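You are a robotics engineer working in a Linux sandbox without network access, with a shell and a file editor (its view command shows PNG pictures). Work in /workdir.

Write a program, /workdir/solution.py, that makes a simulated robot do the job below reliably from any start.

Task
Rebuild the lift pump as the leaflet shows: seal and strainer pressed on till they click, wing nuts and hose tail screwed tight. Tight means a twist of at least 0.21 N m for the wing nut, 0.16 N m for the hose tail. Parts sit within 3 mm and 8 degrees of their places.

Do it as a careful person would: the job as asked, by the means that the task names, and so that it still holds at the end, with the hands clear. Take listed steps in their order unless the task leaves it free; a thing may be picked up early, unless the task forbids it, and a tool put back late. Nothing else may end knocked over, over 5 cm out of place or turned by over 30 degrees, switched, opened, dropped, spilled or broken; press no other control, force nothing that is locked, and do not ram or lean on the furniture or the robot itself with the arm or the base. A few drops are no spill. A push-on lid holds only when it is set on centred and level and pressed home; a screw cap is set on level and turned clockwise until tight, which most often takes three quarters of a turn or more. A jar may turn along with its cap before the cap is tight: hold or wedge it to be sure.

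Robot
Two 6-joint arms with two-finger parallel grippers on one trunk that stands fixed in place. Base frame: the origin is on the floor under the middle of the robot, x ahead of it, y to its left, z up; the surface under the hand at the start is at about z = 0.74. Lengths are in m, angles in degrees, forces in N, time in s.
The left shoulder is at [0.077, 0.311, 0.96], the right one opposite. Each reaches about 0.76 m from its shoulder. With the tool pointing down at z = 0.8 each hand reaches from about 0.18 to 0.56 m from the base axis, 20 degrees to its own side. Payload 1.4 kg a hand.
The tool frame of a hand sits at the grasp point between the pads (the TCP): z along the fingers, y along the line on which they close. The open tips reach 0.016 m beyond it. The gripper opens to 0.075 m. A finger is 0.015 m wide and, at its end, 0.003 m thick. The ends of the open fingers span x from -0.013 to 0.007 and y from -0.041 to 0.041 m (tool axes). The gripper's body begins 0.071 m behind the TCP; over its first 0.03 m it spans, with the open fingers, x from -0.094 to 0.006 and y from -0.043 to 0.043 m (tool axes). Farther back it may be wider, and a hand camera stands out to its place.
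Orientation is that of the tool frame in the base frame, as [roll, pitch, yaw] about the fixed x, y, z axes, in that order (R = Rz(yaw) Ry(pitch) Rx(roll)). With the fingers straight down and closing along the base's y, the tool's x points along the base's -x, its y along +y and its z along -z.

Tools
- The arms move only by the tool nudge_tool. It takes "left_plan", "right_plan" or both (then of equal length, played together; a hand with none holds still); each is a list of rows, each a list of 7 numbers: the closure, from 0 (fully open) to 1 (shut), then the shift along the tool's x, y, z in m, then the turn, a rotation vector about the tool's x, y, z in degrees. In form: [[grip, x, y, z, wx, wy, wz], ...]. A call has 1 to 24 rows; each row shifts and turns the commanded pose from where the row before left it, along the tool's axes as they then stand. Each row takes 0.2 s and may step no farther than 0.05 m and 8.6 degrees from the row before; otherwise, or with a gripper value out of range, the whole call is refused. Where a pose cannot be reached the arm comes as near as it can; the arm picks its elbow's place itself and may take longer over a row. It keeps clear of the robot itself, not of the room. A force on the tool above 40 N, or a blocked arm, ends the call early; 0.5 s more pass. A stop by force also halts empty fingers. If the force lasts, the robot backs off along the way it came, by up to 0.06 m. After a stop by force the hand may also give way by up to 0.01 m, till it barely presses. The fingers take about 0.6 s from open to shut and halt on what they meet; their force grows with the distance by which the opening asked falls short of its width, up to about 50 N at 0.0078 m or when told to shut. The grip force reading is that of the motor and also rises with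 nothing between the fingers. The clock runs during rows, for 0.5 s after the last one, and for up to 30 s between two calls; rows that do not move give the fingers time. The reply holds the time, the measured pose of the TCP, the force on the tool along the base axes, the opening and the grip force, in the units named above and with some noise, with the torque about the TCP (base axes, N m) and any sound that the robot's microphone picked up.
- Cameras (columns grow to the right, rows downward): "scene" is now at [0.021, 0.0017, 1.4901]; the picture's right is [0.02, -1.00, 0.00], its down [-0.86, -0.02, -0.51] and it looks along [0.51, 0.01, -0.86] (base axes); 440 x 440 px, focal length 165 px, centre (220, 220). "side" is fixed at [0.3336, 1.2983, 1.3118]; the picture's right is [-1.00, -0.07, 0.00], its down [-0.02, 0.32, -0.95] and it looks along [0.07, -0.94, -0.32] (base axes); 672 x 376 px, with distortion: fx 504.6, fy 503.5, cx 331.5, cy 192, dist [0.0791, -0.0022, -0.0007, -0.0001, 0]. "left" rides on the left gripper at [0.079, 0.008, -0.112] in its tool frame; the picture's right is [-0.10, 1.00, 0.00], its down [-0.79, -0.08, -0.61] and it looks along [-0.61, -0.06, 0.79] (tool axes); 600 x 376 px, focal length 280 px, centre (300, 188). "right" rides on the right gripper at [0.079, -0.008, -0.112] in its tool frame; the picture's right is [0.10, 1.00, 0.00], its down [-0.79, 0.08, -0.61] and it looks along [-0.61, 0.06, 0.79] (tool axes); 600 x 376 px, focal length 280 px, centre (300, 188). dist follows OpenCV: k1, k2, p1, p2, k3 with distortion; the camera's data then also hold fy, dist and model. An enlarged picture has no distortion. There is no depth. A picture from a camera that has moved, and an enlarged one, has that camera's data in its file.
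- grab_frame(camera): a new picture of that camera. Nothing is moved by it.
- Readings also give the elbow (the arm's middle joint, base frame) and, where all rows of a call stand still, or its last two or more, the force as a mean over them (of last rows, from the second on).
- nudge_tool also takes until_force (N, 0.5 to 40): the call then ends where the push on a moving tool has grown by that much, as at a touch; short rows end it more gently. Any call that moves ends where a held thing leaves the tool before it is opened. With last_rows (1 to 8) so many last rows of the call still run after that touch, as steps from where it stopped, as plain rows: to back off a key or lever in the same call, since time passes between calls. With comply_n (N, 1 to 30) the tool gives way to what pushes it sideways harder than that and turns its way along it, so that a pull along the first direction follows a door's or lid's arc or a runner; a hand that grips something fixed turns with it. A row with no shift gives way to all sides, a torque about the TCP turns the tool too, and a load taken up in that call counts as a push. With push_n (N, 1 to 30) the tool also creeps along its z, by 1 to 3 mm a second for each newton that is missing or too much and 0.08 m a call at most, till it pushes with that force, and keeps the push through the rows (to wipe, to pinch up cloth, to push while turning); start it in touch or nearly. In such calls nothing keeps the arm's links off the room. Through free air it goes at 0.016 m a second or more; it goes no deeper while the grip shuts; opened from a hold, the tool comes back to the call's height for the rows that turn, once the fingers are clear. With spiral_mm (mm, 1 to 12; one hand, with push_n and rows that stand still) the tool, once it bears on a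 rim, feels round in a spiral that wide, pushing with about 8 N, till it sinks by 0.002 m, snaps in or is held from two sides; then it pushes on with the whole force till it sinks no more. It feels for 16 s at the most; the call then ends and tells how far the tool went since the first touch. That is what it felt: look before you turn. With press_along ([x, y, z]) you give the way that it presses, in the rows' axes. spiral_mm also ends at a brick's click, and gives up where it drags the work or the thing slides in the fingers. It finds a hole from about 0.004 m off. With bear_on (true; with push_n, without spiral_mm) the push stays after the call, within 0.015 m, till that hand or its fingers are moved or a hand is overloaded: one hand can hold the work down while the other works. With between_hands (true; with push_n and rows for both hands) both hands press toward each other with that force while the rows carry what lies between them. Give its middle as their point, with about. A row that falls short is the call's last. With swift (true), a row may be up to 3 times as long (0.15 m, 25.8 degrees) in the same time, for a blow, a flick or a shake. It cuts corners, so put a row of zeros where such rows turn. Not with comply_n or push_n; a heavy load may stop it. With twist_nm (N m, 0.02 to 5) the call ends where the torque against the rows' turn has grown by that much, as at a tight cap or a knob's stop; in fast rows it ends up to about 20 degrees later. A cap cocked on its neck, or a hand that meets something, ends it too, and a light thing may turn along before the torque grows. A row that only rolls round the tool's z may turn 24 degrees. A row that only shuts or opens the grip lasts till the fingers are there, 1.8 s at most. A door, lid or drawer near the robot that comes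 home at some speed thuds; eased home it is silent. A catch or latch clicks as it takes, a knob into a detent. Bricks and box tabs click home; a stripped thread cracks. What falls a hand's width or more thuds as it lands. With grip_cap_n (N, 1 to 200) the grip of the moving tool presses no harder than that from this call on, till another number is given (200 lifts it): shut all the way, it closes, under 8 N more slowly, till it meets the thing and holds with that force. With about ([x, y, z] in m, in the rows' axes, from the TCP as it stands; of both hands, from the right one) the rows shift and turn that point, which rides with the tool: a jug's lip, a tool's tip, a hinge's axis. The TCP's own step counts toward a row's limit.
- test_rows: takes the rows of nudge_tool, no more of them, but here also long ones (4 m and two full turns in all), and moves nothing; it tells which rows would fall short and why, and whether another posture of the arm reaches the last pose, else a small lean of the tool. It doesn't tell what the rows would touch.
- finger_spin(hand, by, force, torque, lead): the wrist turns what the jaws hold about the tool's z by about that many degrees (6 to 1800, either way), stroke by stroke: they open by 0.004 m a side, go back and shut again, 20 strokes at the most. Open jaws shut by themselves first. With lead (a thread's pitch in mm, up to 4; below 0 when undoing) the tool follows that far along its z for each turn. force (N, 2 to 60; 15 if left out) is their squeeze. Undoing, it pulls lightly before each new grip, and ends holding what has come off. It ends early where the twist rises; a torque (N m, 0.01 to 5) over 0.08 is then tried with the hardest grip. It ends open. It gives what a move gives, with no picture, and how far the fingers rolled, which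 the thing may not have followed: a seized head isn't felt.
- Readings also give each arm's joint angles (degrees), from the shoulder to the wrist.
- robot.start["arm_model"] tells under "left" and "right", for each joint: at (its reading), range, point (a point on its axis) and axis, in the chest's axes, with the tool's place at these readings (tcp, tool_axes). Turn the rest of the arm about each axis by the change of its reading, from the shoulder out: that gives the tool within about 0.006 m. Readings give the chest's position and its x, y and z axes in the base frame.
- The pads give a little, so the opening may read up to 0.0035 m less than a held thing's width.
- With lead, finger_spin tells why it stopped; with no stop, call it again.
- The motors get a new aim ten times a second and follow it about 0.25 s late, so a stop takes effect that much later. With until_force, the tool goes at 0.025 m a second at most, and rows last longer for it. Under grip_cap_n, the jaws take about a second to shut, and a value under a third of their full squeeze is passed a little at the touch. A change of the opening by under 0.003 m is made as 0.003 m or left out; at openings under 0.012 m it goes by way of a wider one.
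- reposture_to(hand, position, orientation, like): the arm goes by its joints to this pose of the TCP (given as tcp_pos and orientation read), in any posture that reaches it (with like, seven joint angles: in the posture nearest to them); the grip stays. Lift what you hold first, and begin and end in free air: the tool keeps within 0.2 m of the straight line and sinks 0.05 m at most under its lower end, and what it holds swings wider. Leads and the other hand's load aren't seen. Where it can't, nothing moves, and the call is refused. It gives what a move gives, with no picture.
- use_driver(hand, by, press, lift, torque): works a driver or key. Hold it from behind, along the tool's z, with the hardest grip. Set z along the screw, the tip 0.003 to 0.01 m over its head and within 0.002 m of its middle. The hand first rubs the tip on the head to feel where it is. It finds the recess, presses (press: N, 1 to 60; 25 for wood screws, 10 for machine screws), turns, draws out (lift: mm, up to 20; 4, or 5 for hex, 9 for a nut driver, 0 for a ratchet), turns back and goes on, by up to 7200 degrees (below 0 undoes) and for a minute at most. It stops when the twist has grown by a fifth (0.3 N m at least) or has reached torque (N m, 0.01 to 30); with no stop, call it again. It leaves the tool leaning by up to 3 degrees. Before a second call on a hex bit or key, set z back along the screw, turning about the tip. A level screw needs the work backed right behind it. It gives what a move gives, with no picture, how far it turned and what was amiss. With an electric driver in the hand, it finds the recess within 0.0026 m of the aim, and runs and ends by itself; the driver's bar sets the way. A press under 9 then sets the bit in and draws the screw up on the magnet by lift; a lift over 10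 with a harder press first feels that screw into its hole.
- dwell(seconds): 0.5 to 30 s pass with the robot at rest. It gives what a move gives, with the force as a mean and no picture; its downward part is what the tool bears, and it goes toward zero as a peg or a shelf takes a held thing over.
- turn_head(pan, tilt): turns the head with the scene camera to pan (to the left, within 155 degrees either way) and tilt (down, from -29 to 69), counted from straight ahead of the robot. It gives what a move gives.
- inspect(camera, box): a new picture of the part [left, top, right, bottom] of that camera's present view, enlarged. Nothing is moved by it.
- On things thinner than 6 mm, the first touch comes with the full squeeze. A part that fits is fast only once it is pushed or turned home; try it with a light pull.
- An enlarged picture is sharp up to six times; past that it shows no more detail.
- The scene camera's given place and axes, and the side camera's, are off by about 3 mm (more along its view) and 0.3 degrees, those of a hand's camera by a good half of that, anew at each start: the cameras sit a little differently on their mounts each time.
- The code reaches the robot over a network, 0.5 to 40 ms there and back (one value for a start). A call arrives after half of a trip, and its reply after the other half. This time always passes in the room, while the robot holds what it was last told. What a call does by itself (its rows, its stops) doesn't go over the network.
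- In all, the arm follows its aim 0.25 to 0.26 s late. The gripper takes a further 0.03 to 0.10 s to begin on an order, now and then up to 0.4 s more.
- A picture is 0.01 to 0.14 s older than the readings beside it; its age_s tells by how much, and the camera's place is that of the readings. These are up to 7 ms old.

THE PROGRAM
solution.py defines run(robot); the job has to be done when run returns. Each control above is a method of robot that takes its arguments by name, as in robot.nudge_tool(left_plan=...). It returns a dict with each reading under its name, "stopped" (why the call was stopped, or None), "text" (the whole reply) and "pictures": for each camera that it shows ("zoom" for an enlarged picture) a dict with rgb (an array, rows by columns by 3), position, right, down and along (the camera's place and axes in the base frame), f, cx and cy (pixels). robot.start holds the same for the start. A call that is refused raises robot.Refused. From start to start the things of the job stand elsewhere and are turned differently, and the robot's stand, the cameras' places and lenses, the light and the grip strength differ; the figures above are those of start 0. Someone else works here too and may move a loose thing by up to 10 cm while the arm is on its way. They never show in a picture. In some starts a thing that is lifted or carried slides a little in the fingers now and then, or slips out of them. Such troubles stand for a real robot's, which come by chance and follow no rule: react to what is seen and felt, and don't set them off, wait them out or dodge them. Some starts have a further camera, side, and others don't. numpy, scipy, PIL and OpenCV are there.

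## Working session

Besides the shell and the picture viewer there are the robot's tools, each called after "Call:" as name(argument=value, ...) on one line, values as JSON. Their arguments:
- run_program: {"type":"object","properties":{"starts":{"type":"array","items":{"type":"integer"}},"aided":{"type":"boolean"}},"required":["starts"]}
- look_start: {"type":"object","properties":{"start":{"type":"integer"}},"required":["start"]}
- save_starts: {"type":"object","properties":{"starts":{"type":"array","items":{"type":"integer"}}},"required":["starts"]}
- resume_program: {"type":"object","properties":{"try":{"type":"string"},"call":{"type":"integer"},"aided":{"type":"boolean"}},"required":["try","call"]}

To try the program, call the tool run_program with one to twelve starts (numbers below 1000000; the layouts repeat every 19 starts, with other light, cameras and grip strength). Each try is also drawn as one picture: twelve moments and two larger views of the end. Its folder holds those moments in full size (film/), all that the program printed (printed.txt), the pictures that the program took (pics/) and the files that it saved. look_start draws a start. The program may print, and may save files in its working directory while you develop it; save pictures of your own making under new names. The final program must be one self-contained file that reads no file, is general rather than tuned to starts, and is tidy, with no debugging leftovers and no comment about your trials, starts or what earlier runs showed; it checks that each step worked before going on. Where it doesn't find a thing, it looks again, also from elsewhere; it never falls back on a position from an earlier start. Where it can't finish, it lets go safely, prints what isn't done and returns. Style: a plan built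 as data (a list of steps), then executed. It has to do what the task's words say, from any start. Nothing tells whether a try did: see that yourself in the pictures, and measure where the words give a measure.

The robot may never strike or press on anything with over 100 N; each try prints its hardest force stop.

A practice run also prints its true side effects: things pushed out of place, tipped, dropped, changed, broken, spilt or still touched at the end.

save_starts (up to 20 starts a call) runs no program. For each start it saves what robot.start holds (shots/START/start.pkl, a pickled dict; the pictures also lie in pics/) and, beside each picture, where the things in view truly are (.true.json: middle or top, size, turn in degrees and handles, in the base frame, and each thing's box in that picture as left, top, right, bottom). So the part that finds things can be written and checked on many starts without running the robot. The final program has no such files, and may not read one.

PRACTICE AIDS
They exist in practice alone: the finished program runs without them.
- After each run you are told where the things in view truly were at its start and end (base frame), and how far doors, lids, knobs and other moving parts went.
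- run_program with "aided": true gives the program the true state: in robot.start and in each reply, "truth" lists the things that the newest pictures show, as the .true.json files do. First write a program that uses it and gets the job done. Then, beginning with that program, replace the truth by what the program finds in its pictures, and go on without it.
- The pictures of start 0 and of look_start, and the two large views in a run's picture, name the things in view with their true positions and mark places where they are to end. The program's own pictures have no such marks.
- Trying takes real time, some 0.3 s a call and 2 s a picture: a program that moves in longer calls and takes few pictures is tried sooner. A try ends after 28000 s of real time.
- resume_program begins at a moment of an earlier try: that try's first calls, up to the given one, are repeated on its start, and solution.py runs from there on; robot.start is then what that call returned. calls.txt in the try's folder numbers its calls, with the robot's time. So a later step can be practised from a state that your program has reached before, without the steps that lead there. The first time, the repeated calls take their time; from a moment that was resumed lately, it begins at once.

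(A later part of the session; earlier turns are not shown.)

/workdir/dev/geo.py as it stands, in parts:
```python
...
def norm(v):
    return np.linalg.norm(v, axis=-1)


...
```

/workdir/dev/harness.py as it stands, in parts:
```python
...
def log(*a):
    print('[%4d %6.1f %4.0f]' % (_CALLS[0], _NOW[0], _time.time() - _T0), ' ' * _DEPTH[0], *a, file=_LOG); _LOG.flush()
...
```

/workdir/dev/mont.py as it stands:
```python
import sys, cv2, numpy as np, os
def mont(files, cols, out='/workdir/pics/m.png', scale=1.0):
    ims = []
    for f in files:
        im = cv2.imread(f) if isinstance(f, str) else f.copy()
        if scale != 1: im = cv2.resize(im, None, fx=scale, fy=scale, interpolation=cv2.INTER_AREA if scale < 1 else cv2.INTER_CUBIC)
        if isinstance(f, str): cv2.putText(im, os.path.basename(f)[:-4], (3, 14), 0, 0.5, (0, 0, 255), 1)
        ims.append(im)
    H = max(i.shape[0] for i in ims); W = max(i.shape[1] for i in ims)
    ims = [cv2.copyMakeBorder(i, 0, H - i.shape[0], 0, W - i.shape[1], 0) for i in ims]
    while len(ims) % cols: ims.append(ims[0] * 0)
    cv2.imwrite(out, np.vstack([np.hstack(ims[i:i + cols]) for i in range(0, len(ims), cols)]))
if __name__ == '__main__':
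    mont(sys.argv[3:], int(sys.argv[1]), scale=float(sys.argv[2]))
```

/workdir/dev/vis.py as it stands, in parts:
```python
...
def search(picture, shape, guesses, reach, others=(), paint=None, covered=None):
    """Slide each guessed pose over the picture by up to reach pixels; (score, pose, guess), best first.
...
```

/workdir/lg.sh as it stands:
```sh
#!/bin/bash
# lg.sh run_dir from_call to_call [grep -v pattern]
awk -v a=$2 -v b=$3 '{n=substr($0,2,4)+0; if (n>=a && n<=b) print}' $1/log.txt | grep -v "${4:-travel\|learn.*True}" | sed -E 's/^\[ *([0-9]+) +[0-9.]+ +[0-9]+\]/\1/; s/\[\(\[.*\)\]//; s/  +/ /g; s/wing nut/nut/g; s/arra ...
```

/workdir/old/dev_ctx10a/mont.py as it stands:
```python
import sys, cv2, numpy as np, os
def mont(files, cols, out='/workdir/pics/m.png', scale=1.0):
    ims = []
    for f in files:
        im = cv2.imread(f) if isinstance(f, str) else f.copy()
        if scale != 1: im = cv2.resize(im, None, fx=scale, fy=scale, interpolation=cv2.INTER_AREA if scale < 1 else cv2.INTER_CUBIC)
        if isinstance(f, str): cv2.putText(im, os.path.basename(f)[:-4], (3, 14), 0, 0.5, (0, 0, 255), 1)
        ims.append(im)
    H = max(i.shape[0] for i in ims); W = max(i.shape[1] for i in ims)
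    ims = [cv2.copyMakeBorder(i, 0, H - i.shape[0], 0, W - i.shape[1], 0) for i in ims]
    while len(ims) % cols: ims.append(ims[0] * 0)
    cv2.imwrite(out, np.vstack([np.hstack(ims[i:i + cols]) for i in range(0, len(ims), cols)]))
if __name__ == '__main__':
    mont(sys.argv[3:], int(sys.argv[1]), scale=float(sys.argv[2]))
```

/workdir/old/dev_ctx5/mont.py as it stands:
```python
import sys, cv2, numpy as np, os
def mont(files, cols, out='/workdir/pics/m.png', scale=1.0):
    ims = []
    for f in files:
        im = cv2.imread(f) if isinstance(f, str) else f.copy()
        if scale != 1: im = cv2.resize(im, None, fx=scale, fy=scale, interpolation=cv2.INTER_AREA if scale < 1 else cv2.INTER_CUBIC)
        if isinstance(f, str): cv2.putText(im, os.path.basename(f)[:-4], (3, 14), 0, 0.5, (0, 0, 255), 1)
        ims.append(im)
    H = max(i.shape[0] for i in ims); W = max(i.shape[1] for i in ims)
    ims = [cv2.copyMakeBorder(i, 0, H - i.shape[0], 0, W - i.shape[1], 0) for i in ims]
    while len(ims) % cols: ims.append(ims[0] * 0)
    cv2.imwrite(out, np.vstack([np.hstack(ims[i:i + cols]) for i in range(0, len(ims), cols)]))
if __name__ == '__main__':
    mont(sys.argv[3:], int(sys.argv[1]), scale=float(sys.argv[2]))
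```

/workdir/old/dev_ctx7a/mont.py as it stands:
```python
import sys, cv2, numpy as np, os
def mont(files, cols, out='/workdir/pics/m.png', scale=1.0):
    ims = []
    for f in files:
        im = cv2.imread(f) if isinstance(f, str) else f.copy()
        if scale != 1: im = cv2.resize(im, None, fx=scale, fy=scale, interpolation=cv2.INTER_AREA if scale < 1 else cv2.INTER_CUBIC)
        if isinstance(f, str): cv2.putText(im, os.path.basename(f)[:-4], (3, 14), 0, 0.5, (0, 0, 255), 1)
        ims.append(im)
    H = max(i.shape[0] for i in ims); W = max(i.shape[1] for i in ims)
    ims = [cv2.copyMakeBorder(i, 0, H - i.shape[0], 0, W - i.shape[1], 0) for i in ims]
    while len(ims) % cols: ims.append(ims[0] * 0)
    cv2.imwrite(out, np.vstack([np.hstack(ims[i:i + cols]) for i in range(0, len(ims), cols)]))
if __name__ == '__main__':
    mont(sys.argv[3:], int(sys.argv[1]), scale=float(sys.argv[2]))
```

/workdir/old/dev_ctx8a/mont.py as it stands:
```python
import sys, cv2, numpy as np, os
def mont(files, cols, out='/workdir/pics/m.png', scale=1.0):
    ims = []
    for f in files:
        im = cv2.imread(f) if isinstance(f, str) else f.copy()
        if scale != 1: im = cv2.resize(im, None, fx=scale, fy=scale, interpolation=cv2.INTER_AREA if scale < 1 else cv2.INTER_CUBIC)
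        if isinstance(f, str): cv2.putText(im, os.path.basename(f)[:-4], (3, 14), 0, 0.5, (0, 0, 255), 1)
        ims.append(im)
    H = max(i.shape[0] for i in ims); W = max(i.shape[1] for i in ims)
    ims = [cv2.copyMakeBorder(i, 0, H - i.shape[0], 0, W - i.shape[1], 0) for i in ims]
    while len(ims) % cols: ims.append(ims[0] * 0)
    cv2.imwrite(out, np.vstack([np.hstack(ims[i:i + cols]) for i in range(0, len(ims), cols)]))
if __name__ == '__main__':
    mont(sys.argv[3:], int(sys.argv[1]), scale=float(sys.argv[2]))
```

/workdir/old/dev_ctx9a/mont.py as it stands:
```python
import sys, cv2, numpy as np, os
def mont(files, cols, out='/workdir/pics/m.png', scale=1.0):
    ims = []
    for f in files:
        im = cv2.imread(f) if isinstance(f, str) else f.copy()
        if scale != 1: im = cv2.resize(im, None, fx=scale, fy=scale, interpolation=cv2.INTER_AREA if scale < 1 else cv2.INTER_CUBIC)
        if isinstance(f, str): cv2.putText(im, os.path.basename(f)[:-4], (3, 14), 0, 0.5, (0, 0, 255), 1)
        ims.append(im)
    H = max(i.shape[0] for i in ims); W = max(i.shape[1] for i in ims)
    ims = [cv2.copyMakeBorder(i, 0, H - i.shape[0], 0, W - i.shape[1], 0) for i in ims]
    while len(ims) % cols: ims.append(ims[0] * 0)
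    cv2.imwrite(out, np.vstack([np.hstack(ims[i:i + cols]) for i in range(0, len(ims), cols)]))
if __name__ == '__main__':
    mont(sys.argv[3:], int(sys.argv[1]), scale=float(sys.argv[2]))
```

```bash
cd /workdir && cd runs/036_start47 && ls o11[7-9]*.jpg o12[0-2]*.jpg && cd ../.. && python3 dev/mont.py 3 0.7 runs/036_start47/o117*.jpg runs/036_start47/o118*.jpg runs/036_start47/o119*.jpg runs/036_start47/o120*.jpg runs/036_start47/o121*.jpg runs/036_start47/o122*.jpg; ls runs/036_start47/pics | sed -n 1,3p; ls runs/036_start47/pics | wc -l
```

```text
o117_sightwingnut.jpg
o118_heldwingnut.jpg
o119_heldwingnut.jpg
o120_heldwingnut.jpg
o121_seat.jpg
o122_seat.jpg
000_left.json
000_left.png
000_right.json
752
```

View /workdir/pics/m.png

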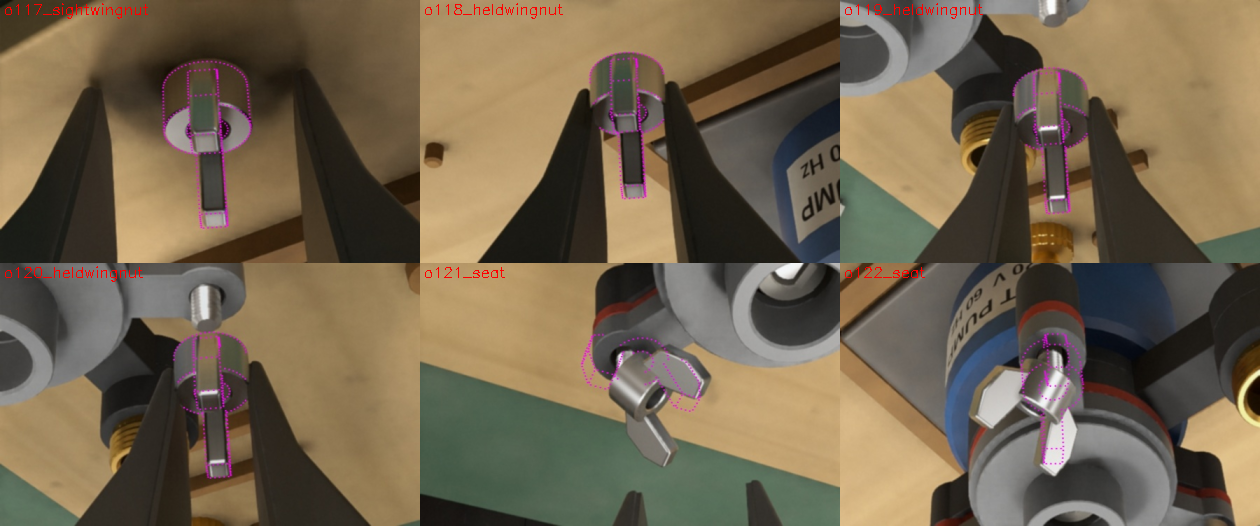

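```bash
cd /workdir && cat > t70.py <<'E'
import re,glob,sys
for d in sorted(glob.glob('runs/03[126]_start*')):
    L=open(d+'/log.txt').read().split('\n')
    for i,l in enumerate(L):
        if ' started ' in l:
            prev=[x for x in L[max(0,i-14):i]]
            held=[x for x in prev if ' held ' in x][-1]
            fe=[x for x in prev if 'feel_in' in x][-1]
            nxt=[x for x in L[i+1:i+6] if 'on seat' in x]
            part='nut' if 'nut' in held else 'tail'
            m=re.search(r'yaw (-?\d+) tilt (-?\d+) side (-?\d+) -> .* yaw (-?\d+) tilt (-?\d+) side (-?\d+) z ([\d.]+)',l)
            print(d[5:], part, 'yaw %s->%s tilt %s side %s->%s z %s'%(m[1],m[4],m[2],m[3],m[6],m[7]), re.sub(r' +',' ',fe.split('feel_in')[1])[:40], '|', re.sub(r' +',' ',nxt[0].split('on seat')[1]).replace('wing nut','')[:50] if nxt else None)
E
python3 t70.py
```

```text
031_start26 nut yaw 51->-158 tilt 19 side 0->-0 z 81.9  True [ 1.04 0.48 -1.4 ] calls 1 F [1.0, |   True 0.49 [ -0.08 0.35 4.92 0.41 0.4 111.51] ] y
031_start26 nut yaw 67->-153 tilt 9 side -1->-2 z 81.6  True [ 0.64 0.26 -0.36] calls 1 F [3.4, |   True 0.36 [-0.01 -0.25 6.24 0.74 1. 8.01] 5] yaw
031_start26 nut yaw 55->-156 tilt 19 side 0->-0 z 83.8  True [-0.12 0.31 -0.47] calls 1 F [-0.1 |   True 0.45 [ -0.28 0.19 6.18 0.32 -0.25 116.98] ]
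031_start26 tail yaw 58->-137 tilt 30 side -0->-0 z 81.0  True [ 0.53 -0.06 -1.4 ] calls 1 F [-0. |  hose tail True 0.45 [-0.03 0.1 4.2 -0.13 0.08 0.4
031_start34 nut yaw 79->-26 tilt 39 side 0->-1 z 81.0  True [ 0.22 -0.44 -0.62] calls 1 F [1.0 |   True 0.35 [-0.06 -0.17 6.59 -0.35 -0.19 62.26] 1
031_start35 nut yaw 149->-70 tilt 10 side 0->0 z 81.6  True [-0.41 0.52 -1.97] calls 1 F [-0.2 |   True 0.49 [ 0.2 -0.07 6.36 -0.5 -0.33 19.8 ] 3] 
031_start36 nut yaw 145->-70 tilt 10 side -1->-1 z 81.2  True [-0.38 0.21 -2.02] calls 1 F [1.0, |   True 0.42 [-0.08 0.08 6.78 1.08 0.04 20.31] 1] y
031_start36 nut yaw 75->-145 tilt 11 side -1->-2 z 80.8  True [-0.02 0.61 -2.68] calls 1 F [1.0, |   True 0.39 [ 0.15 -0.3 6.08 0.07 -0.42 33.63] ] y
031_start36 nut yaw 60->-147 tilt 20 side 1->1 z 81.9  True [-0.47 -0.21 -1.78] calls 1 F [-2. |   True 0.49 [ -0.35 0.51 6.12 0.12 0.17 124.7 ] ] 
031_start36 tail yaw 72->-138 tilt 20 side 0->0 z 80.3  True [-0.16 -0.51 -1.61] calls 1 F [-1. |  hose tail True 0.37 [-0.14 0.23 4.56 -0.25 0.06 -
032_start42 nut yaw 35->-125 tilt 18 side 1->0 z 82.5  True [ 0.06 -0.38 -1.34] calls 1 F [2.6 |   True 0.44 [ 0.15 -0.12 6.7 -0.38 -0.24 146.05] ]
032_start42 nut yaw 49->-126 tilt 19 side 2->1 z 83.3  True [ 0.29 1.21 -0.61] calls 2 F [-2.8 |   True 0.36 [ 0.11 -0.11 6.17 -1.1 -1.53 143.71] 8
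032_start42 nut yaw 120->-40 tilt 20 side -0->-0 z 82.7  True [-0.37 -0.37 -1.14] calls 1 F [3.0 |   True 0.36 [-0.04 -0.03 6.25 0.54 -0.18 49.94] 3]
032_start50 nut yaw 33->-102 tilt 30 side 0->0 z 82.7  True [ 0.36 0.17 -0.62] calls 1 F [1.9, |   True 0.38 [ -0.51 0.22 6.61 -0.19 0.25 169.97] ]
032_start50 nut yaw 42->-94 tilt 29 side 0->0 z 83.0  True [ 0.16 -0.13 -1.36] calls 1 F [-0. |   True 0.40 [ -0.04 -0.12 6.82 -1.02 0.36 172.73] 
032_start50 nut yaw 82->-138 tilt 9 side 0->0 z 81.7  True [ 0.16 0.51 -0.53] calls 1 F [3.8, |   True 0.46 [ -0.2 -0.06 6.36 -0.36 -0.18 131.22] 
032_start50 tail yaw 68->-116 tilt 20 side 1->1 z 80.8  True [-0.12 -0.07 -1.63] calls 2 F [-7. |  hose tail True 0.35 [-0.07 0.07 4.23 -0.14 -0.09 
032_start73 nut yaw 56->-163 tilt 10 side -0->-1 z 81.5  True [ 0.76 0.58 -2.64] calls 1 F [0.5, |   True 0.51 [ -0.26 -0.05 6.02 0.37 0.09 106.69] ]
032_start73 nut yaw 62->-148 tilt 19 side 0->0 z 82.7  True [ 0.78 0.31 -0.63] calls 1 F [1.6, |   True 0.41 [ -0.11 -0.09 6.15 0.4 0.33 122.02] 2]
036_start40 nut yaw 122->-72 tilt 21 side 0->0 z 82.5  True [ 0.58 -1.04 -0.71] calls 1 F [3.2 |   True 0.38 [-0.03 -0.13 6.32 -0.47 -0.12 20.35] .
036_start40 nut yaw 78->-19 tilt 29 side 0->-0 z 82.4  True [ 0.51 0.41 -0.4 ] calls 1 F [5.0, |   True 0.35 [-0.05 0.07 6.58 -0.18 -0.28 71.83] 3]
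036_start40 nut yaw 43->-123 tilt 29 side -0->-0 z 82.8  True [ 0.76 0.36 -0.61] calls 1 F [1.6, |   True 0.47 [ -0.02 -0.13 6.5 0.22 0.53 150.29] ] 
036_start41 nut yaw 106->-62 tilt 19 side 1->1 z 82.8  True [ 0.1 0.31 -0.71] calls 1 F [2.3,  |   True 0.41 [-0.07 -0.19 6.17 -0.64 0.11 27.26] 2]
036_start41 nut yaw 17->-88 tilt 39 side 0->-0 z 82.2  True [ 0.55 -0. -0.96] calls 1 F [1.1,  |   True 0.35 [ 0.59 0.11 5.78 -0.49 0.48 4.91] 5] y
036_start41 nut yaw 37->-112 tilt 29 side -0->-0 z 82.7  True [ 0.68 0.24 -0.64] calls 1 F [-4.1 |   True 0.43 [ -0.05 -0.07 6.9 0.49 0.82 160.21] ] 
036_start41 tail yaw 34->-102 tilt 30 side -0->-0 z 80.5  True [-0.36 1.06 -2.67] calls 3 F [-7.3 |  hose tail True 0.35 [-0.41 0.27 4.07 -0.34 0.03 1
036_start43 nut yaw 46->-139 tilt 19 side 0->-0 z 81.6  True [ 0.67 1.15 -2.35] calls 2 F [-4.3 |   True 0.45 [ 0.15 -0.19 6.31 0.05 0.79 131.33] ] 
036_start43 nut yaw 60->-134 tilt 19 side 0->0 z 83.0  True [ 0.69 1.04 -1.15] calls 1 F [-5.6 |   True 0.43 [ 0.16 -0.25 6.44 -0.22 0.61 137.1 ] ]
036_start43 nut yaw 64->-145 tilt 20 side 0->-0 z 83.0  True [ 0.3 0.38 -0.85] calls 1 F [0.7,  |   True 0.44 [ -0.18 -0.1 6.07 0.33 0.65 124.32] ] 
036_start43 tail yaw 73->-137 tilt 20 side 1->0 z 80.2  True [ 0.58 0.81 -1.3 ] calls 1 F [-1.3 |  hose tail True 0.39 [ 0.1 -0.01 4.38 -0.14 0.2 1.
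036_start46 nut yaw 46->-138 tilt 19 side 1->0 z 82.8  True [-0.61 -0.99 -1.5 ] calls 1 F [-5. |   True 0.45 [ -0.01 -0.16 6.39 0.35 0.22 132.65] ]
036_start47 nut yaw 96->-38 tilt 29 side -0->-0 z 82.7  True [ 0.19 -0.32 -1.65] calls 1 F [1.6 |   True 0.43 [-0.12 -0.06 6.37 -0.14 -0.05 51.73] 2
036_start47 nut yaw 31->-94 tilt 29 side -0->1 z 83.1  True [-0.16 1.59 -0.45] calls 2 F [-7.6 | None
036_start47 nut yaw 67->-148 tilt 19 side 0->2 z 83.8  True [-0.62 -1.07 -0.95] calls 1 F [0.3 |   False 0.14 [ 0.54 -0.97 -7.39 5.98 -2.06 89.16] 
036_start51 nut yaw 144->-75 tilt 10 side -0->-1 z 82.6  True [ 0.55 0.57 -1.21] calls 1 F [3.8, |   True 0.43 [-0.03 -0.04 5.59 -0.37 0.3 14.33] 8] 
036_start51 nut yaw 76->-144 tilt 10 side -0->-0 z 81.0  True [ 0.75 -0.05 -1.97] calls 1 F [0.8 |   True 0.37 [-0.17 0.01 6.2 0.74 0.67 17.47] ] yaw
036_start51 nut yaw 151->-60 tilt 20 side 0->0 z 83.3  True [ 0.91 1.31 -0.48] calls 1 F [1.5, |   True 0.48 [ 0.44 0.19 6.58 -0.04 -0.07 28.49] . 
036_start51 tail yaw 76->-143 tilt 10 side -0->-1 z 80.6  True [ 0.22 -0.39 -1.45] calls 2 F [0.0 |  hose tail True 0.38 [-0.01 0.1 4.51 0.18 -0.08 -1
036_start91 nut yaw 81->-21 tilt 40 side -2->-1 z 82.0  True [-0.25 -0.74 -1.55] calls 1 F [-2. |   True 0.38 [ 0.12 0.17 5.12 -0.48 0.11 159.19] 7]
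036_start91 nut yaw 29->-82 tilt 54 side -0->-1 z 82.7  True [ 1.62 0.64 -0.5 ] calls 1 F [0.0, |   True 0.35 [ 0.02 -0.01 6.69 -0.79 -0.06 -1.13] 7
036_start92 nut yaw 55->-164 tilt 10 side -0->-0 z 83.0  True [ 0.19 -0.05 -1.24] calls 1 F [1.1 |   True 0.50 [ -0.19 0.1 6.47 0.06 0.48 106.98] ] y
036_start92 nut yaw 65->-154 tilt 10 side 0->0 z 81.5  True [ 0.18 0.21 -1.86] calls 1 F [0.9, |   True 0.48 [ -0.11 0.02 6.28 0.4 0.16 116.26] ] y
036_start92 nut yaw 163->-62 tilt 8 side -0->-1 z 82.3  True [-0.13 0.1 -2.02] calls 1 F [1.7,  |   True 0.41 [ 0.1 -0.1 5.94 -0.15 0.25 29.26] .3] 
036_start92 tail yaw 67->-153 tilt 10 side -0->-1 z 80.6  True [-0.5 0.27 -1.43] calls 4 F [0.1,  |  hose tail True 0.37 [0.05 0.12 4.21 0.29 0.01 0.6
```

```bash
cd /workdir && W=220 ./lg.sh runs/036_start40 200 222 zzz; sed -n '210,221p' runs/036_start40/calls.txt; ls -d runs/03[7-9]* runs/040*; cat dev/x23.py; grep -l "not where it was" runs/*/log.txt | wc -l; grep -h "not where it was" runs/0[23]*/log.txt | wc -l
```

```text
201 learn right True 0.40 n952 [-1.27 -1.66 0.5 -0.17 0.11 -0.04] q3 143 
206 set down nut mid [400. -50. 763.5] tilt 0 yaw -68
206 LOCATE nut
207 travel right p [393.1 -55.1 856.8] yaw 36 tilt 10 side 0
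210 learn right True 0.59 n730 [ 0.12 -0.2 -0.04 -0.01 0.02 -0.04] q3 91 
211 sight True nut mid [390.7 -51.6 763.4] tilt 0 yaw -76 moved [-9.31 -1.67 -0.09 -0.23 0.09 -8.19] ['0.27/0.42/0.34', '0.27/0.41/0.33'] [] o041
211 choose ('right', 'p [385.5 -52.9 771. ] yaw 14 tilt 20 side -0', 'w 29/45', ([-3.5, 0. , 6. ]), 'direct', '', 'c1 0.2s')
212 travel right p [385.5 -52.9 816. ] yaw 14 tilt 20 side -0
214 sight True nut mid [390.4 -52. 763. ] tilt 1 yaw -78 moved [-0.12 -0.34 -0.38 -0.1 -1.37 -1.73] ['0.32/0.31/0.32'] o042
214 choose ('right', 'p [385. -53. 770.5] yaw 12 tilt 21 side -1', 'w 29/45', ([-3.5, 0. , 6. ]), 'direct', '', 'c1 0.2s')
214 TAKE nut mid [390.4 -52. 763. ] tilt 1 yaw -78
217 sight True nut mid [390.8 -51.3 762.6] tilt 1 yaw -75 moved [ 0.44 0.76 -0.39 0.42 0.24 3.02] ['0.34/0.24/0.29'] o043
219 grip right 0.0 -> 28.4
221 held True nut 0.39 [ 1.32 0.14 -0.18 0.86 0.64 2.33] open 28.4 world nut mid [387.4 -51.3 799.8] tilt 1 yaw -80 [] o044
221 PUT ON
221 travel right p [497.8 -77.6 879. ] yaw 122 tilt 21 side -0
210 264.4 s inspect
211 264.6 s inspect
212 267.3 s nudge_tool
213 269.2 s nudge_tool
214 269.2 s inspect
215 270.7 s nudge_tool
216 272.0 s nudge_tool
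217 272.0 s inspect
218 272.8 s nudge_tool
219 273.7 s nudge_tool
220 275.1 s nudge_tool
221 275.1 s inspect
runs/037_start40
runs/038_start40
runs/039_start40
runs/040_start40
def main(job):
    arm = job.arms[1]; r = job.robot
    def show(tag):
        rep = arm.note(r.dwell(seconds=0.5)); r.grab_frame(camera='scene'); r.grab_frame(camera='side') if 'side' in _PICS else None
        log(tag, tl(arm.tool()), true_of(r, COVER), rep['right_wrist_force'])
    _PICS = ['side']
    show('start'); arm.aim = arm.q; arm.closure = 1 - 45 / 75
    T = tool_pose((385, -53, 770.5), 12, 21)
    for dz in (40, 33, 26, 20, 15, 10, 5, 0):
        arm.glide(shifted(T, dz * EZ)); show(dz)
    arm.grip(0); show('grip')
def run(robot): dev_run(robot, main, 600)
7
12
```

```bash
cd /workdir; cat dev/harness.py
```

```text
# ======================= development harness (not part of the final program)
import pickle, io, time as _time, sys as _sys, traceback as _tb, base64, zlib
np.set_printoptions(precision=2, suppress=True, linewidth=200)
_LOG = open('log.txt', 'w'); _T0 = _time.time(); _N = [0]; _NOW = [0.0]; _CALLS = [0]; _LAST = {}; _DEPTH = [0]
def log(*a):
    print('[%4d %6.1f %4.0f]' % (_CALLS[0], _NOW[0], _time.time() - _T0), ' ' * _DEPTH[0], *a, file=_LOG); _LOG.flush()
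def tl(T): return 'p %s yaw %.0f tilt %.0f side %.0f' % (T[:3, 3].round(1), bearing(np.cross(T[:3, 1], EZ)), tool_tilt(T), np.degrees(np.arcsin(T[2, 1])))
def th(t): return '%s mid %s tilt %.0f yaw %.0f' % (t.part.name, t.middle.round(1), angle_between(t.T[:3, 2], EZ), bearing(t.T[:3, 0]))
def overlay(name, p, items, others=(), extra=None):
    im = np.clip(p.smooth, 0, 255).astype(np.uint8)[:, :, ::-1].copy()
    for k, (shape, T) in enumerate(items):
        P, n = p.outline(shape, T, others, spacing=6)
        for u in p.project(apply(T, P)):
            cv2.circle(im, tuple(np.round(u * 16).astype(int)), 9, [(255, 0, 255), (0, 255, 0), (255, 255, 0), (0, 0, 255)][k % 4], -1, cv2.LINE_AA, 4)
    _N[0] += 1; fn = 'o%03d_%s' % (_N[0], name.replace(' ', '')); cv2.imwrite(fn + '.jpg', im)
    shot = dict(f=p.shot['f'], cx=p.shot['cx'], cy=p.shot['cy'], jpg=cv2.imencode('.jpg', np.clip(p.shot['rgb'], 0, 255).astype(np.uint8)[:, :, ::-1], [1, 96, cv2.IMWRITE_JPEG_SAMPLING_FACTOR, cv2.IMWRITE_JPEG_SAMPLING_FACTOR_444])[1])
    open(fn + '.pkl', 'wb').write(dumps(dict(shot=shot, at=p.at, wood=p.wood, T=[T for _, T in items], extra=extra)))
    return fn
_pi = Picture.__init__
def _pinit(self, shot, at, wood=None):
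    _pi(self, shot, at, wood); self.shot = shot
Picture.__init__ = _pinit
class Spy:
    def __init__(self, robot): self._r = robot; self.start = robot.start; self.Refused = robot.Refused; self.truth = robot.start.get('truth')
    def __getattr__(self, name):
        f = getattr(self._r, name)
        def call(**k):
            r = f(**k); _CALLS[0] += 1; _NOW[0] = r.get('time_s', _NOW[0]); self.last = r
            if r.get('truth'): self.truth = r['truth']
            odd = [l for l in r['text'].split('\n') if not l.startswith(('stops so far', 'time_s', 'left_', 'right_', 'chest', 'head', 'left joints', 'right joints'))]
            if name not in ('grab_frame', 'inspect') and odd or r['stopped'] or r.get('heard'):
                log('   <%s %s> %s' % (name, {a: b for a, b in k.items() if 'plan' not in a and a not in ('position', 'orientation')}, ' | '.join(odd)[:300]))
            return r
        return call
def true_of(robot, part):
    return [((np.array(t['centre']) * 1000).round(0).tolist(), t['yaw'], t['tilt']) for t in robot.truth or [] if NAMES.get(t['name']) is part]
def _keep(name):
    f = globals()[name]
    def g(*a, **k):
        _LAST[name] = r = f(*a, **k); _LAST.setdefault('all' + name, []).append(r); del _LAST['all' + name][:-4]; return r
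    globals()[name] = g
for _n in ('fit', 'identify', 'trace', 'overview'): _keep(_n)
def _wrap(cls, name, before=None, after=None):
    f = getattr(cls, name)
    def g(self, *a, **k):
        ctx = before(self, *a, **k) if before else None
        _DEPTH[0] += 1
        try: r = f(self, *a, **k)
        except Exception as e:
            _DEPTH[0] -= 1
            if not getattr(e, 'logged', 0): e.logged = 1; log('!!', name, type(e).__name__, e, '' if isinstance(e, Trouble) else _tb.format_exc())
            raise
        _DEPTH[0] -= 1
        if after: after(self, r, ctx, *a, **k)
        return r
    setattr(cls, name, g)
_wrap(Arm, 'look', None, lambda s, r, c, *a, **k: _LAST.update(pic=r))
_wrap(Arm, 'learn', lambda s, *a, **k: s.tool(), lambda s, r, c, pics, shape, T, place, others=(), **k: log('learn', s.hand, r, '%.2f n%d' % (_LAST['fit'].share, _LAST['fit'].count), gap(c, s.tool()), 'q3 %.0f' % s.q[2], overlay('learn', pics[-1].but(at=place(s.error)), [(shape, T)], others) if not r or norm(gap(c, s.tool())[:3]) > 2.5 else ''))
_wrap(Arm, 'settle', lambda s, *a, **k: _CALLS[0], lambda s, r, c, T, *a, **k: log('settle', gap(T, s.tool()), 'tries', _CALLS[0] - c))
_wrap(Arm, 'grip', None, lambda s, r, c, o, *a, **k: log('grip', s.hand, '%.1f -> %.1f' % (o, s.opening)) if o < 13 else None)
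_wrap(Crew, 'travel', lambda s, arm, T: log('travel', arm.hand, tl(T)))
def _surveyed(s, r, c):
    log('SURVEY board', s.bench.board[:3, 3], '%.1f' % bearing(s.bench.board[:3, 0]), 'leaflet', s.bench.leaflet[:2, 3].round(), '%.0f' % bearing(s.bench.leaflet[:3, 0]), overlay('survey', _LAST['overview'], [(t.part.shape, t.T) for t in s.bench.loose]))
    for t in s.bench.loose: log('    ', th(t))
    log('    runners-up', [(t.part.name, t.middle.round()) for t in s.runners_up])
_wrap(Crew, 'survey', None, _surveyed)
def _sighted(s, r, c, arm, thing, reach, anyhow=False):
    log('sight', r, th(thing), 'moved', gap(c, thing.T), [('%.2f/%.2f/%.2f' % (x.share, x.overlap, x.score)) for x in _LAST['allidentify'][-1 - anyhow:]], true_of(s.robot, thing.part) if anyhow else '',
        overlay('sight' + thing.part.name, _LAST['pic'], [(thing.part.shape, thing.T)], s.occluders(arm), dict(bench=s.bench, part=thing.part, T=c, tool=arm.tool(), opening=arm.opening) if anyhow or not r else None))
_wrap(Crew, 'sight', lambda s, arm, thing, *a, **k: thing.T, _sighted)
def _held(s, r, c, arm, *a, **k):
    h = arm.held
    log('held', r, h.part.name, '%.2f' % _LAST['trace'].share, gap(c, h.T), 'open %.1f' % arm.opening, 'world', th(Thing(h.part, arm.tool() @ h.T)), true_of(s.robot, h.part) if a else '', overlay('held' + h.part.name, _LAST['pic'].but(at=arm.mount()), [(h.part.shape, h.T)], [(hand_shape(arm.opening), np.eye(4))], dict(before=c, opening=arm.opening, grasp=h.grasp)))
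_wrap(Crew, 'sight_held', lambda s, arm, *a, **k: arm.held.T, _held)
_wrap(Crew, 'locate', lambda s, part: log('LOCATE', part.name))
_choose = next_move
def next_move(*a, **k):
    t = _time.time(); m = _choose(*a, **k)
    log('choose', m and (m.arm.hand, tl(m.start), 'w %.0f/%.0f' % (m.grasp.width, m.opening), m.grasp.spot, 'direct' if m.direct else 'detour', 'rough' * (m.grasp not in m.grasp.part.grasps), 'c%.0f %.1fs' % (m.cost, _time.time() - t))); return m
_wrap(Job, 'take', lambda s, thing, move: log('TAKE', th(thing)))
_wrap(Job, 'set_down', lambda s, arm: log('SET DOWN'), lambda s, r, c, arm: log('set down', th(s.bench.loose[0])))
_wrap(Job, 'put_on', lambda s, arm, step: log('PUT ON'))
_wrap(Job, 'feel_in', lambda s, *a: _CALLS[0], lambda s, r, c, arm, T: log('feel_in', r, gap(T, arm.tool())[:3], 'calls', _CALLS[0] - c, 'F', s.robot.last[arm.hand + '_wrist_force']))
_wrap(Job, 'start_thread', None, lambda s, r, c, arm, step, T: log('started', tl(T), '->', tl(arm.tool()), 'z %.1f' % ((arm.tool() @ arm.held.T)[2, 3] - BOARD_TOP)))
_wrap(Job, 'find_on_seat', None, lambda s, r, c, arm, step: log('on seat', step.part.name, bool(r), '%.2f' % _LAST['trace'].share, gap(s.seat(step), _LAST['trace'].T), tl(arm.tool())[-26:], [t for t in true_of(s.robot, step.part) if norm(np.array(t[0]) - s.seat(step)[:3, 3]) < 30], overlay('seat', _LAST['pic'], [(step.part.shape, _LAST['trace'].T)], s.occluders(arm) + [(PUMP, s.bench.board)])))
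_wrap(Job, 'press', lambda s, step, thing, most: (log('PRESS', most), _LAST.update(press=1)), lambda s, r, c, *a: (log('pressed', r.heard), _LAST.update(press=0)))
_wrap(Job, 'bear_down', lambda s, *a: _LAST.update(press=1), lambda s, r, c, *a: _LAST.update(press=0))
_wrap(Arm, 'run', None, lambda s, r, c, *a, **k: log('   try', (s.aim - s.q).round(2), 'trim', s.trim.round(2)) if _LAST.get('settling') else None)
_wrap(Arm, 'settle', lambda s, *a, **k: _LAST.update(settling=1), lambda s, *a, **k: _LAST.update(settling=0))
_wrap(Job, 'screw', lambda s, step, thing: log('SCREW'))
_wrap(Job, 'tighten', lambda s, *a: _LAST.update(tight=1), lambda s, r, c, *a: (_LAST.update(tight=0), log('tighten', r)))
_wrap(Arm, 'run', None, lambda s, r, c, *a, **k: log('   lag %.2f twist %.2f open %.1f wring %.2f' % ((s.aim - s.q)[5], s.twist, s.opening, s.wringing())) if _LAST.get('tight') else None)
_wrap(Arm, 'run', None, lambda s, r, c, path, pace=1, *a, **k: log('   F', s.robot.last[s.hand + '_wrist_force'], s.tool()[:3, 3]) if _LAST.get('press') and pace == 0.4 else None)
_wrap(Job, 'recover', lambda s: (_LAST.update(tight=0, press=0, settling=0), log('RECOVER')))
_AG = [None, 0]
def _step(s, step):
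    _AG[:] = step, (_AG[1] + 1 if _AG[0] is step else 0); again = _AG[1]
    log('STEP', 10 - len(s.todo), step.part.name, 'again', again); checkpoint(s, '%d_%d' % (10 - len(s.todo), again))
_wrap(Job, 'carry_out', _step)
class _P(pickle.Pickler):
    def persistent_id(self, o):
        if isinstance(o, Spy): return ('robot',)
        if isinstance(o, Part): return ('part', PARTS.index(o))
        if isinstance(o, Step): return ('step', [x is o for x in PLAN].index(True))
        if isinstance(o, type) and globals().get(o.__name__) is o and o.__module__ == Job.__module__: return ('class', o.__name__)
        if isinstance(o, np.ndarray) and o.ndim == 3 and o.size > 3e5: return ('zeros', o.shape)
def dumps(o):
    b = io.BytesIO(); _P(b).dump(o); return b.getvalue()
def checkpoint(job, name):
    open('ck_%s.pkl' % name, 'wb').write(dumps(dict(calls=_CALLS[0], job=job)))
def dev_run(robot, main, seconds):
    dog = watchdog(seconds); robot = Spy(robot)
    try:
        if BLOB:
            st = loads(zlib.decompress(base64.b64decode(BLOB)), robot); _CALLS[0] = st['calls']; job = st['job']
            job.get_ready = lambda again: None
        else: job = Job(robot)
        main(job)
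    except Exception: log(_tb.format_exc()); print(_tb.format_exc()[-600:])
    log('END'); dog.cancel()
```

```bash
cd /workdir && for r in 037 038 039; do echo $r; wc -l runs/${r}_start40/calls.txt; tail -2 runs/${r}_start40/calls.txt; done; cat runs/040_start40/log.txt | cut -c1-200; cp solution.py /tmp/x23.py; printf 'def run(robot):\n    robot.grab_frame(camera="scene")\n    print(robot.start["time_s"])\n' > solution.py
```

```text
037
222 runs/037_start40/calls.txt
221 275.1 s inspect
222 275.1 s grab_frame
038
214 runs/038_start40/calls.txt
213 269.2 s nudge_tool
214 269.2 s inspect
039
219 runs/039_start40/calls.txt
218 272.8 s nudge_tool
219 273.7 s nudge_tool
[ 185  270.3    2]  start p [382.7 -52.8 813.5] yaw 14 tilt 20 side -0 [([485.0, -25.0, 836.0], 150.0, 0)] [-0.2, -0.7, -0.6]
[ 189  272.4    4]  40 p [386.6 -53.7 810. ] yaw 12 tilt 21 side -0 [([485.0, -25.0, 836.0], 150.0, 0)] [1.0, 1.1, -0.6]
[ 193  274.3    6]  33 p [386.6 -52.8 805.3] yaw 12 tilt 22 side 0 [([485.0, -25.0, 836.0], 150.0, 0)] [-0.3, -0.4, 1.2]
[ 197  276.3    8]  26 p [386.9 -52.8 799. ] yaw 12 tilt 22 side 0 [([485.0, -25.0, 836.0], 150.0, 0)] [0.0, 0.0, 0.8]
[ 201  278.2   10]  20 p [386.1 -52.5 791.9] yaw 12 tilt 21 side 0 [([485.0, -25.0, 836.0], 150.0, 0)] [0.4, -0.5, 0.8]
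[ 205  280.1   12]  15 p [385.2 -53.2 787.1] yaw 12 tilt 21 side 0 [([485.0, -25.0, 836.0], 150.0, 0)] [-0.2, -0.2, 0.4]
[ 209  282.1   14]  10 p [385.9 -51.9 781.8] yaw 12 tilt 22 side 0 [([485.0, -25.0, 836.0], 150.0, 0)] [0.4, -0.1, 0.8]
[ 213  284.0   16]  5 p [386.4 -50.9 777.3] yaw 12 tilt 22 side 0 [([485.0, -25.0, 836.0], 150.0, 0)] [0.5, -0.2, 0.0]
[ 217  285.9   26]  0 p [384.8 -51.6 771.4] yaw 12 tilt 21 side 0 [([485.0, -25.0, 836.0], 150.0, 0)] [-0.4, -0.4, 2.1]
[ 218  287.4   34]  grip right 0.0 -> 28.7
[ 221  288.4   40]  grip p [385.6 -53.1 771.3] yaw 12 tilt 21 side -0 [([485.0, -25.0, 836.0], 150.0, 0)] [-1.2, -0.7, 1.3]
[ 221  288.4   40]  END
```

Call:
resume_program(try="036_start40", call=216)

```text
start 40: the program ran to its end; ended at 272 s after 1 calls; force stops 0; side effects: pump board is still touched; picture: runs/041_start40/film.png
truly, at the start (base frame, m): pump impeller middle [0.42, 0.15, 0.769], turned -90.0 degrees; pump gasket middle [0.53, 0.134, 0.764], turned -90.0 degrees; pump cover middle [0.367, -0.227, 0.766], turned 114.0 degrees; valve poppet middle [0.519, 0.246, 0.773], turned -74.0 degrees; shaft seal middle [0.42, 0.085, 0.765], turned -90.0 degrees; wing nut middle [0.325, 0.088, 0.747], turned -122.0 degrees; wing nut middle [0.442, -0.339, 0.747], turned 68.0 degrees; wing nut middle [0.32, -0.054, 0.747], turned 82.0 degrees; inlet strainer middle [0.46, -0.215, 0.765], turned 76.0 degrees; hose tail middle [0.421, 0.287, 0.758], turned -1.0 degrees; pump motor middle [0.495, -0.02, 0.797], turned -90.0 degrees; lift pump kit board middle [0.495, -0.03, 0.753], turned -90.0 degrees
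truly, at the end (base frame, m): pump gasket middle [0.496, -0.041, 0.822], turned -90.0 degrees; pump cover middle [0.485, -0.026, 0.859], turned 151.0 degrees; valve poppet middle [0.519, 0.246, 0.773], turned -74.0 degrees; wing nut middle [0.325, 0.088, 0.747], turned -122.0 degrees; wing nut middle [0.442, -0.339, 0.747], turned 68.0 degrees; wing nut middle [0.39, -0.051, 0.763], turned 102.0 degrees; inlet strainer middle [0.46, -0.215, 0.765], turned 76.0 degrees; hose tail middle [0.421, 0.287, 0.758], turned -1.0 degrees; pump motor middle [0.495, -0.02, 0.797], turned -90.0 degrees; lift pump kit board middle [0.495, -0.03, 0.753], turned -90.0 degrees; lift pump leaflet middle [0.766, -0.064, 0.873], turned -81.0 degrees
272.0
```

```bash
cd /workdir && grep -B1 "not where it was" runs/0[23]*/log.txt | grep -v "^--" | sed -E 's/  +/ /g' | cut -c1-190 | head -40; cat > t71.py <<'E'
import re,glob,numpy as np
for d in sorted(glob.glob('runs/0[23]*_start*')):
    try: L=open(d+'/log.txt').read().split('\n')
    except: continue
    for i,l in enumerate(L):
        m=re.search(r'sight True (.*?) mid .* moved \[([^\]]*)\]',l)
        if m:
            v=np.array(m[2].split(),float)
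            if np.linalg.norm(v[:2])>16: print(d, re.sub(r' +',' ',l)[:150])
E
python3 t71.py | head -40
```

```text
runs/028_start11/log.txt-[ 214 243.8 371] sight False wing nut mid [ 351.6 -126.9 763.4] tilt 0 yaw -103 moved [0. 0. 0. 0. 0. 0.] ['0.37/0.32/0.37', '0.38/0.32/0.37'] [([427.0, -108.0, 761.
runs/028_start11/log.txt:[ 214 243.8 371] !! carry_out Trouble the wing nut is not where it was
runs/028_start17/log.txt-[ 236 262.4 392] sight False wing nut mid [ 389.6 -175.7 763.5] tilt 0 yaw -5 moved [0. 0. 0. 0. 0. 0.] ['0.37/0.32/0.37', '0.36/0.32/0.36'] [([255.0, 70.0, 747.0], 
runs/028_start17/log.txt:[ 236 262.4 392] !! carry_out Trouble the wing nut is not where it was
runs/028_start17/log.txt-[ 364 466.2 915] sight False wing nut mid [ 350.6 -175.8 763.4] tilt 0 yaw 30 moved [0. 0. 0. 0. 0. 0.] ['0.41/0.27/0.37', '0.42/0.26/0.36'] [([255.0, 70.0, 747.0], 
runs/028_start17/log.txt:[ 364 466.2 915] !! carry_out Trouble the wing nut is not where it was
runs/028_start6/log.txt-[ 210 230.0 348] sight False wing nut mid [ 374.2 -124.2 760.9] tilt 90 yaw -75 moved [0. 0. 0. 0. 0. 0.] ['0.18/0.32/0.16', '0.22/0.29/0.21'] [([507.0, 138.0, 761.0]
runs/028_start6/log.txt:[ 210 230.0 348] !! carry_out Trouble the wing nut is not where it was
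runs/028_start6/log.txt-[ 405 534.1 1051] sight False wing nut mid [ 296.8 -105.4 763.5] tilt 0 yaw 123 moved [0. 0. 0. 0. 0. 0.] ['0.36/0.30/0.35', '0.37/0.30/0.36'] [([286.0, 397.0, 749.0]
runs/028_start6/log.txt:[ 405 534.1 1051] !! carry_out Trouble the wing nut is not where it was
runs/029_start54/log.txt-[ 341 480.0 969] sight False wing nut mid [423.1 77. 760.9] tilt 90 yaw -52 moved [0. 0. 0. 0. 0. 0.] ['0.00/0.00/-1.00', '0.00/0.00/-1.00'] [([345.0, -24.0, 841.0],
runs/029_start54/log.txt:[ 341 480.0 969] !! carry_out Trouble the wing nut is not where it was
runs/029_start54/log.txt-[ 420 609.3 1151] sight False wing nut mid [401.4 123.7 760.5] tilt 93 yaw -50 moved [0. 0. 0. 0. 0. 0.] ['0.00/0.17/-0.05', '0.00/0.00/-1.00'] [([345.0, -24.0, 841.
runs/029_start54/log.txt:[ 420 609.3 1151] !! carry_out Trouble the wing nut is not where it was
runs/029_start54/log.txt-[ 619 951.9 1799] sight False wing nut mid [ 510.6 -114.2 745.7] tilt 121 yaw -97 moved [0. 0. 0. 0. 0. 0.] ['0.07/0.03/-0.12', '0.07/0.05/-0.07'] [([345.0, -24.0, 8
runs/029_start54/log.txt:[ 619 951.9 1799] !! carry_out Trouble the wing nut is not where it was
runs/029_start54/log.txt-[ 676 1054.0 1899] sight False wing nut mid [167.9 33.6 746.7] tilt 90 yaw 98 moved [0. 0. 0. 0. 0. 0.] ['0.00/0.00/-1.00', '0.00/0.00/-1.00'] [([345.0, -24.0, 841.0
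runs/029_start54/log.txt:[ 676 1054.0 1899] !! carry_out Trouble the wing nut is not where it was
runs/032_start42/log.txt-[1300 2072.6 4043] sight False hose tail mid [489.4 206.5 768.2] tilt 98 yaw -172 moved [0. 0. 0. 0. 0. 0.] ['0.14/0.01/-0.18', '0.04/0.01/-0.23'] [] o208_sighthoset
runs/032_start42/log.txt:[1300 2072.6 4043] !! carry_out Trouble the hose tail is not where it was 
runs/032_start50/log.txt-[ 882 1207.3 3541] sight False strainer mid [401.2 1.7 765.1] tilt 1 yaw -8 moved [0. 0. 0. 0. 0. 0.] ['0.03/0.05/-0.31', '0.05/0.09/-0.14'] [] o153_sightstrainer
runs/032_start50/log.txt:[ 882 1207.3 3541] !! carry_out Trouble the strainer is not where it was 
runs/036_start46/log.txt-[ 507 720.9 1657] sight False wing nut mid [ 371.6 -195.5 759.9] tilt 121 yaw 15 moved [0. 0. 0. 0. 0. 0.] ['0.33/0.04/0.15', '0.39/0.05/0.19'] [] o088_sightwingnut
runs/036_start46/log.txt:[ 507 720.9 1657] !! carry_out Trouble the wing nut is not where it was 
runs/028_start11 [ 338 425.5 913] sight True wing nut mid [292.4 -51.3 746.1] tilt 95 yaw -46 moved [-18.47 -2.89 -14.19 7.02 4.21 -74.02] ['0.07/0.16/-0.05', '0.34/0.
runs/028_start6 [ 401 530.3 1047] sight True wing nut mid [ 296.8 -105.4 763.5] tilt 0 yaw 123 moved [ -3.13 19.64 0. -0.33 -0.26 109.57] ['0.06/0.18/0.05', '0.36/0.4
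runs/029_start52 [ 787 1122.7 2287] sight True hose tail mid [449.3 309.6 757.8] tilt 0 yaw -10 moved [ 20.71 3.25 -0.85 0.07 0.21 -15.43] ['0.45/0.76/0.77', '0.18/0.5
runs/029_start54 [ 615 947.7 1796] sight True wing nut mid [ 510.6 -114.2 745.7] tilt 121 yaw -97 moved [ 2.64 -47.91 3.55 -50.99 37.47 163.58] ['0.14/0.22/0.08', '0.3
runs/031_start26 [ 192 233.9 484] sight True cover mid [ 350.2 -102.9 766.1] tilt 0 yaw 19 moved [ 2.1 97.52 -0.53 1.58 1.65 -54.63] ['0.02/0.00/-0.14', '0.49/0.64/0.7
runs/031_start26 [ 675 996.2 2680] sight True strainer mid [305.4 -62.6 765.4] tilt 1 yaw 2 moved [-9.74 24.37 0.37 -0.84 0.21 -1.97] ['0.46/0.77/1.21', '0.21/0.58/0.6
runs/031_start36 [ 671 1044.1 2713] sight True strainer mid [ 375.7 -152.4 770.8] tilt 92 yaw -137 moved [ 15.75 -18.45 0.13 92.01 83.53 -129.14] ['0.37/0.77/0.89', '0
runs/032_start42 [ 402 553.3 1377] sight True wing nut mid [ 593.7 -203.4 745.9] tilt 118 yaw 106 moved [ 22.23 18.62 -11.17 37.61 9.31 90.85] ['0.12/0.02/-0.16', '0.4
runs/034_start42 [ 266 257.1 286] sight True wing nut mid [ 383.4 -220.5 760.6] tilt 90 yaw 53 moved [-22.12 -19.51 -3.76 -24.24 -18.93 74.89] ['0.10/0.30/0.13', '0.38
runs/034_start42 [ 338 337.2 388] sight True wing nut mid [ 391.4 -281.2 746.9] tilt 90 yaw -82 moved [ 31.5 -55.41 -17.09 -26.26 13.81 -108.59] ['0.10/0.04/-0.06', '0
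runs/036_start40 [ 704 927.2 2280] sight True wing nut mid [ 408.9 -341.6 746.2] tilt 95 yaw 154 moved [-36.94 -13.78 0.58 10.74 15.56 87.71] ['0.01/0.00/-0.22', '0.47
runs/036_start43 [ 495 702.0 1838] sight True wing nut mid [ 391.2 -137.1 761.1] tilt 89 yaw -22 moved [-17.45 -1.73 0.31 -0.52 -0.91 55.84] ['0.08/0.34/0.19', '0.39/0
runs/036_start46 [ 401 560.4 1403] sight True wing nut mid [ 344.4 -252.7 760.3] tilt 120 yaw 158 moved [ -9.06 16.07 4.34 -31.4 -21.45 -42.91] ['0.16/0.14/0.06', '0.4
runs/036_start46 [ 503 714.6 1652] sight True wing nut mid [ 371.6 -195.5 759.9] tilt 121 yaw 15 moved [-14.22 -16.77 4.39 25.22 -27.08 56.33] ['0.08/0.15/0.02', '0.36
runs/036_start51 [ 469 687.8 1575] sight True wing nut mid [ 285.7 -309.5 747.7] tilt 82 yaw -177 moved [ 0.8 -20.97 -1.24 6.79 -0.34 2.13] ['0.41/0.14/0.28'] o089_sig
runs/036_start92 [ 368 519.3 1229] sight True wing nut mid [414. -80.1 760. ] tilt 118 yaw -93 moved [ -9.83 -13.11 3.28 29.86 -19.85 -39.93] ['0.13/0.35/0.16', '0.38/
```

```bash
cd /workdir && grep -h -B2 -A1 "short\|no way" runs/03[126]_start*/log.txt | grep -v "^--" | sed -E 's/  +/ /g' | grep -v "learn\|RECOVER" | cut -c1-330 | head -70
```

```text
[ 612 920.5 2206] travel right p [363.6 -27.9 856.2] yaw 123 tilt 10 side 0
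[ 615 928.5 2217] travel left p [161.8 318.9 902. ] yaw 9 tilt -10 side 0
[ 617 936.0 2225] <nudge_tool {}> left hand out of reach, approached as far as the arm can: row 4 (row 4: the arm would meet the robot's body; short by 0.031 m and 5.0 degrees)
[ 617 936.0 2225] !! run Stopped the arm fell short 
[ 671 1054.8 2398] travel right p [363.6 -27.9 856.2] yaw 123 tilt 10 side 0
[ 674 1063.0 2408] travel left p [156.5 325.6 902. ] yaw 49 tilt -10 side 0
[ 676 1070.6 2416] <nudge_tool {}> left hand out of reach, approached as far as the arm can: row 5 (row 5: the arm would meet the robot's body; short by 0.026 m and 6.0 degrees)
[ 676 1070.6 2416] !! run Stopped the arm fell short 
[ 823 1405.7 2904] travel left p [500.8 53.9 833. ] yaw -8 tilt 20 side 0
[ 826 1412.8 2916] travel left p [163. 304.1 901.7] yaw -106 tilt -0 side 0
[ 827 1417.5 2922] <nudge_tool {}> left hand out of reach, approached as far as the arm can: row 12 (row 12: the arm would meet the robot's body; short by 0.01 m and 3.0 degrees)
[ 827 1417.5 2922] !! run Stopped the arm fell short 
[ 375 513.7 1210] on seat wing nut True 0.28 [ -0.46 -0.01 7.56 -0.83 -0.43 138.21] 9.6] yaw 92 tilt 35 side 1 [] o079_seat
[ 377 518.6 1224] <nudge_tool {'swift': True}> right hand out of reach, approached as far as the arm can: row 1 (row 1: the arm can't take that pose from this posture; short by 0.0 m and 3.0 degrees)
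[ 377 518.6 1224] !! run Stopped the arm fell short 
[ 432 605.4 1390] on seat wing nut True 0.30 [ -0.43 -0. 5.94 -1.09 -1.34 138.43] 8.3] yaw 92 tilt 35 side 1 [] o099_seat
[ 434 610.8 1406] <nudge_tool {'swift': True}> right hand out of reach, approached as far as the arm can: row 1 (row 1: the arm can't take that pose from this posture; short by 0.0 m and 4.0 degrees)
[ 434 610.8 1406] !! run Stopped the arm fell short 
[ 416 555.7 1461] feel_in True [-0.16 1.59 -0.45] calls 2 F [-7.6, 5.8, -1.1]
[ 417 558.5 1473] started p [525. 34.9 854.4] yaw 31 tilt 29 side -0 -> p [535.5 47.5 853.8] yaw -94 tilt 30 side 1 z 83.1
[ 418 559.8 1478] <nudge_tool {}> left hand out of reach, approached as far as the arm can: row 1 (row 1: the arm can't take that pose from this posture; short by 0.0 m and 4.0 degrees)
[ 418 559.8 1478] !! run Stopped the arm fell short 
[ 563 799.2 1939] choose ('right', 'p [172.8 28.1 758.1] yaw 9 tilt -21 side 3', 'w 29/45', array([-4.5, 0. , 10.5]), 'detour', '', 'c32 0.6s')
[ 564 802.3 1941] travel right p [172.8 28.1 803.1] yaw 9 tilt -21 side 3
[ 566 810.6 1947] <nudge_tool {}> right hand out of reach, approached as far as the arm can: row 14 (row 14: the arm would meet the robot's body; short by 0.011 m and 2.0 degrees)
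[ 566 810.6 1947] !! run Stopped the arm fell short 
[ 575 823.3 1960] choose ('right', 'p [172.7 28.4 758.3] yaw 9 tilt -20 side 2', 'w 29/45', array([-4.5, 0. , 10.5]), 'detour', '', 'c32 0.6s')
[ 576 826.3 1962] travel right p [172.7 28.4 803.3] yaw 9 tilt -20 side 2
[ 578 834.6 1969] <nudge_tool {}> right hand out of reach, approached as far as the arm can: row 14 (row 14: the arm would meet the robot's body; short by 0.006 m and 1.0 degrees)
[ 578 834.6 1969] !! run Stopped the arm fell short 
[ 582 837.7 1971] <nudge_tool {}> right hand out of reach, approached as far as the arm can: row 1 (row 1: the arm would meet the robot's body; short by 0.005 m and 0.0 degrees)
[ 582 837.7 1971] !! run Stopped the arm fell short 
[ 584 839.3 1972] !! recover Refused it found no way there; nothing moved Traceback (most recent call last):
 File "solution.py", line 2141, in g
Refused: it found no way there; nothing moved
```

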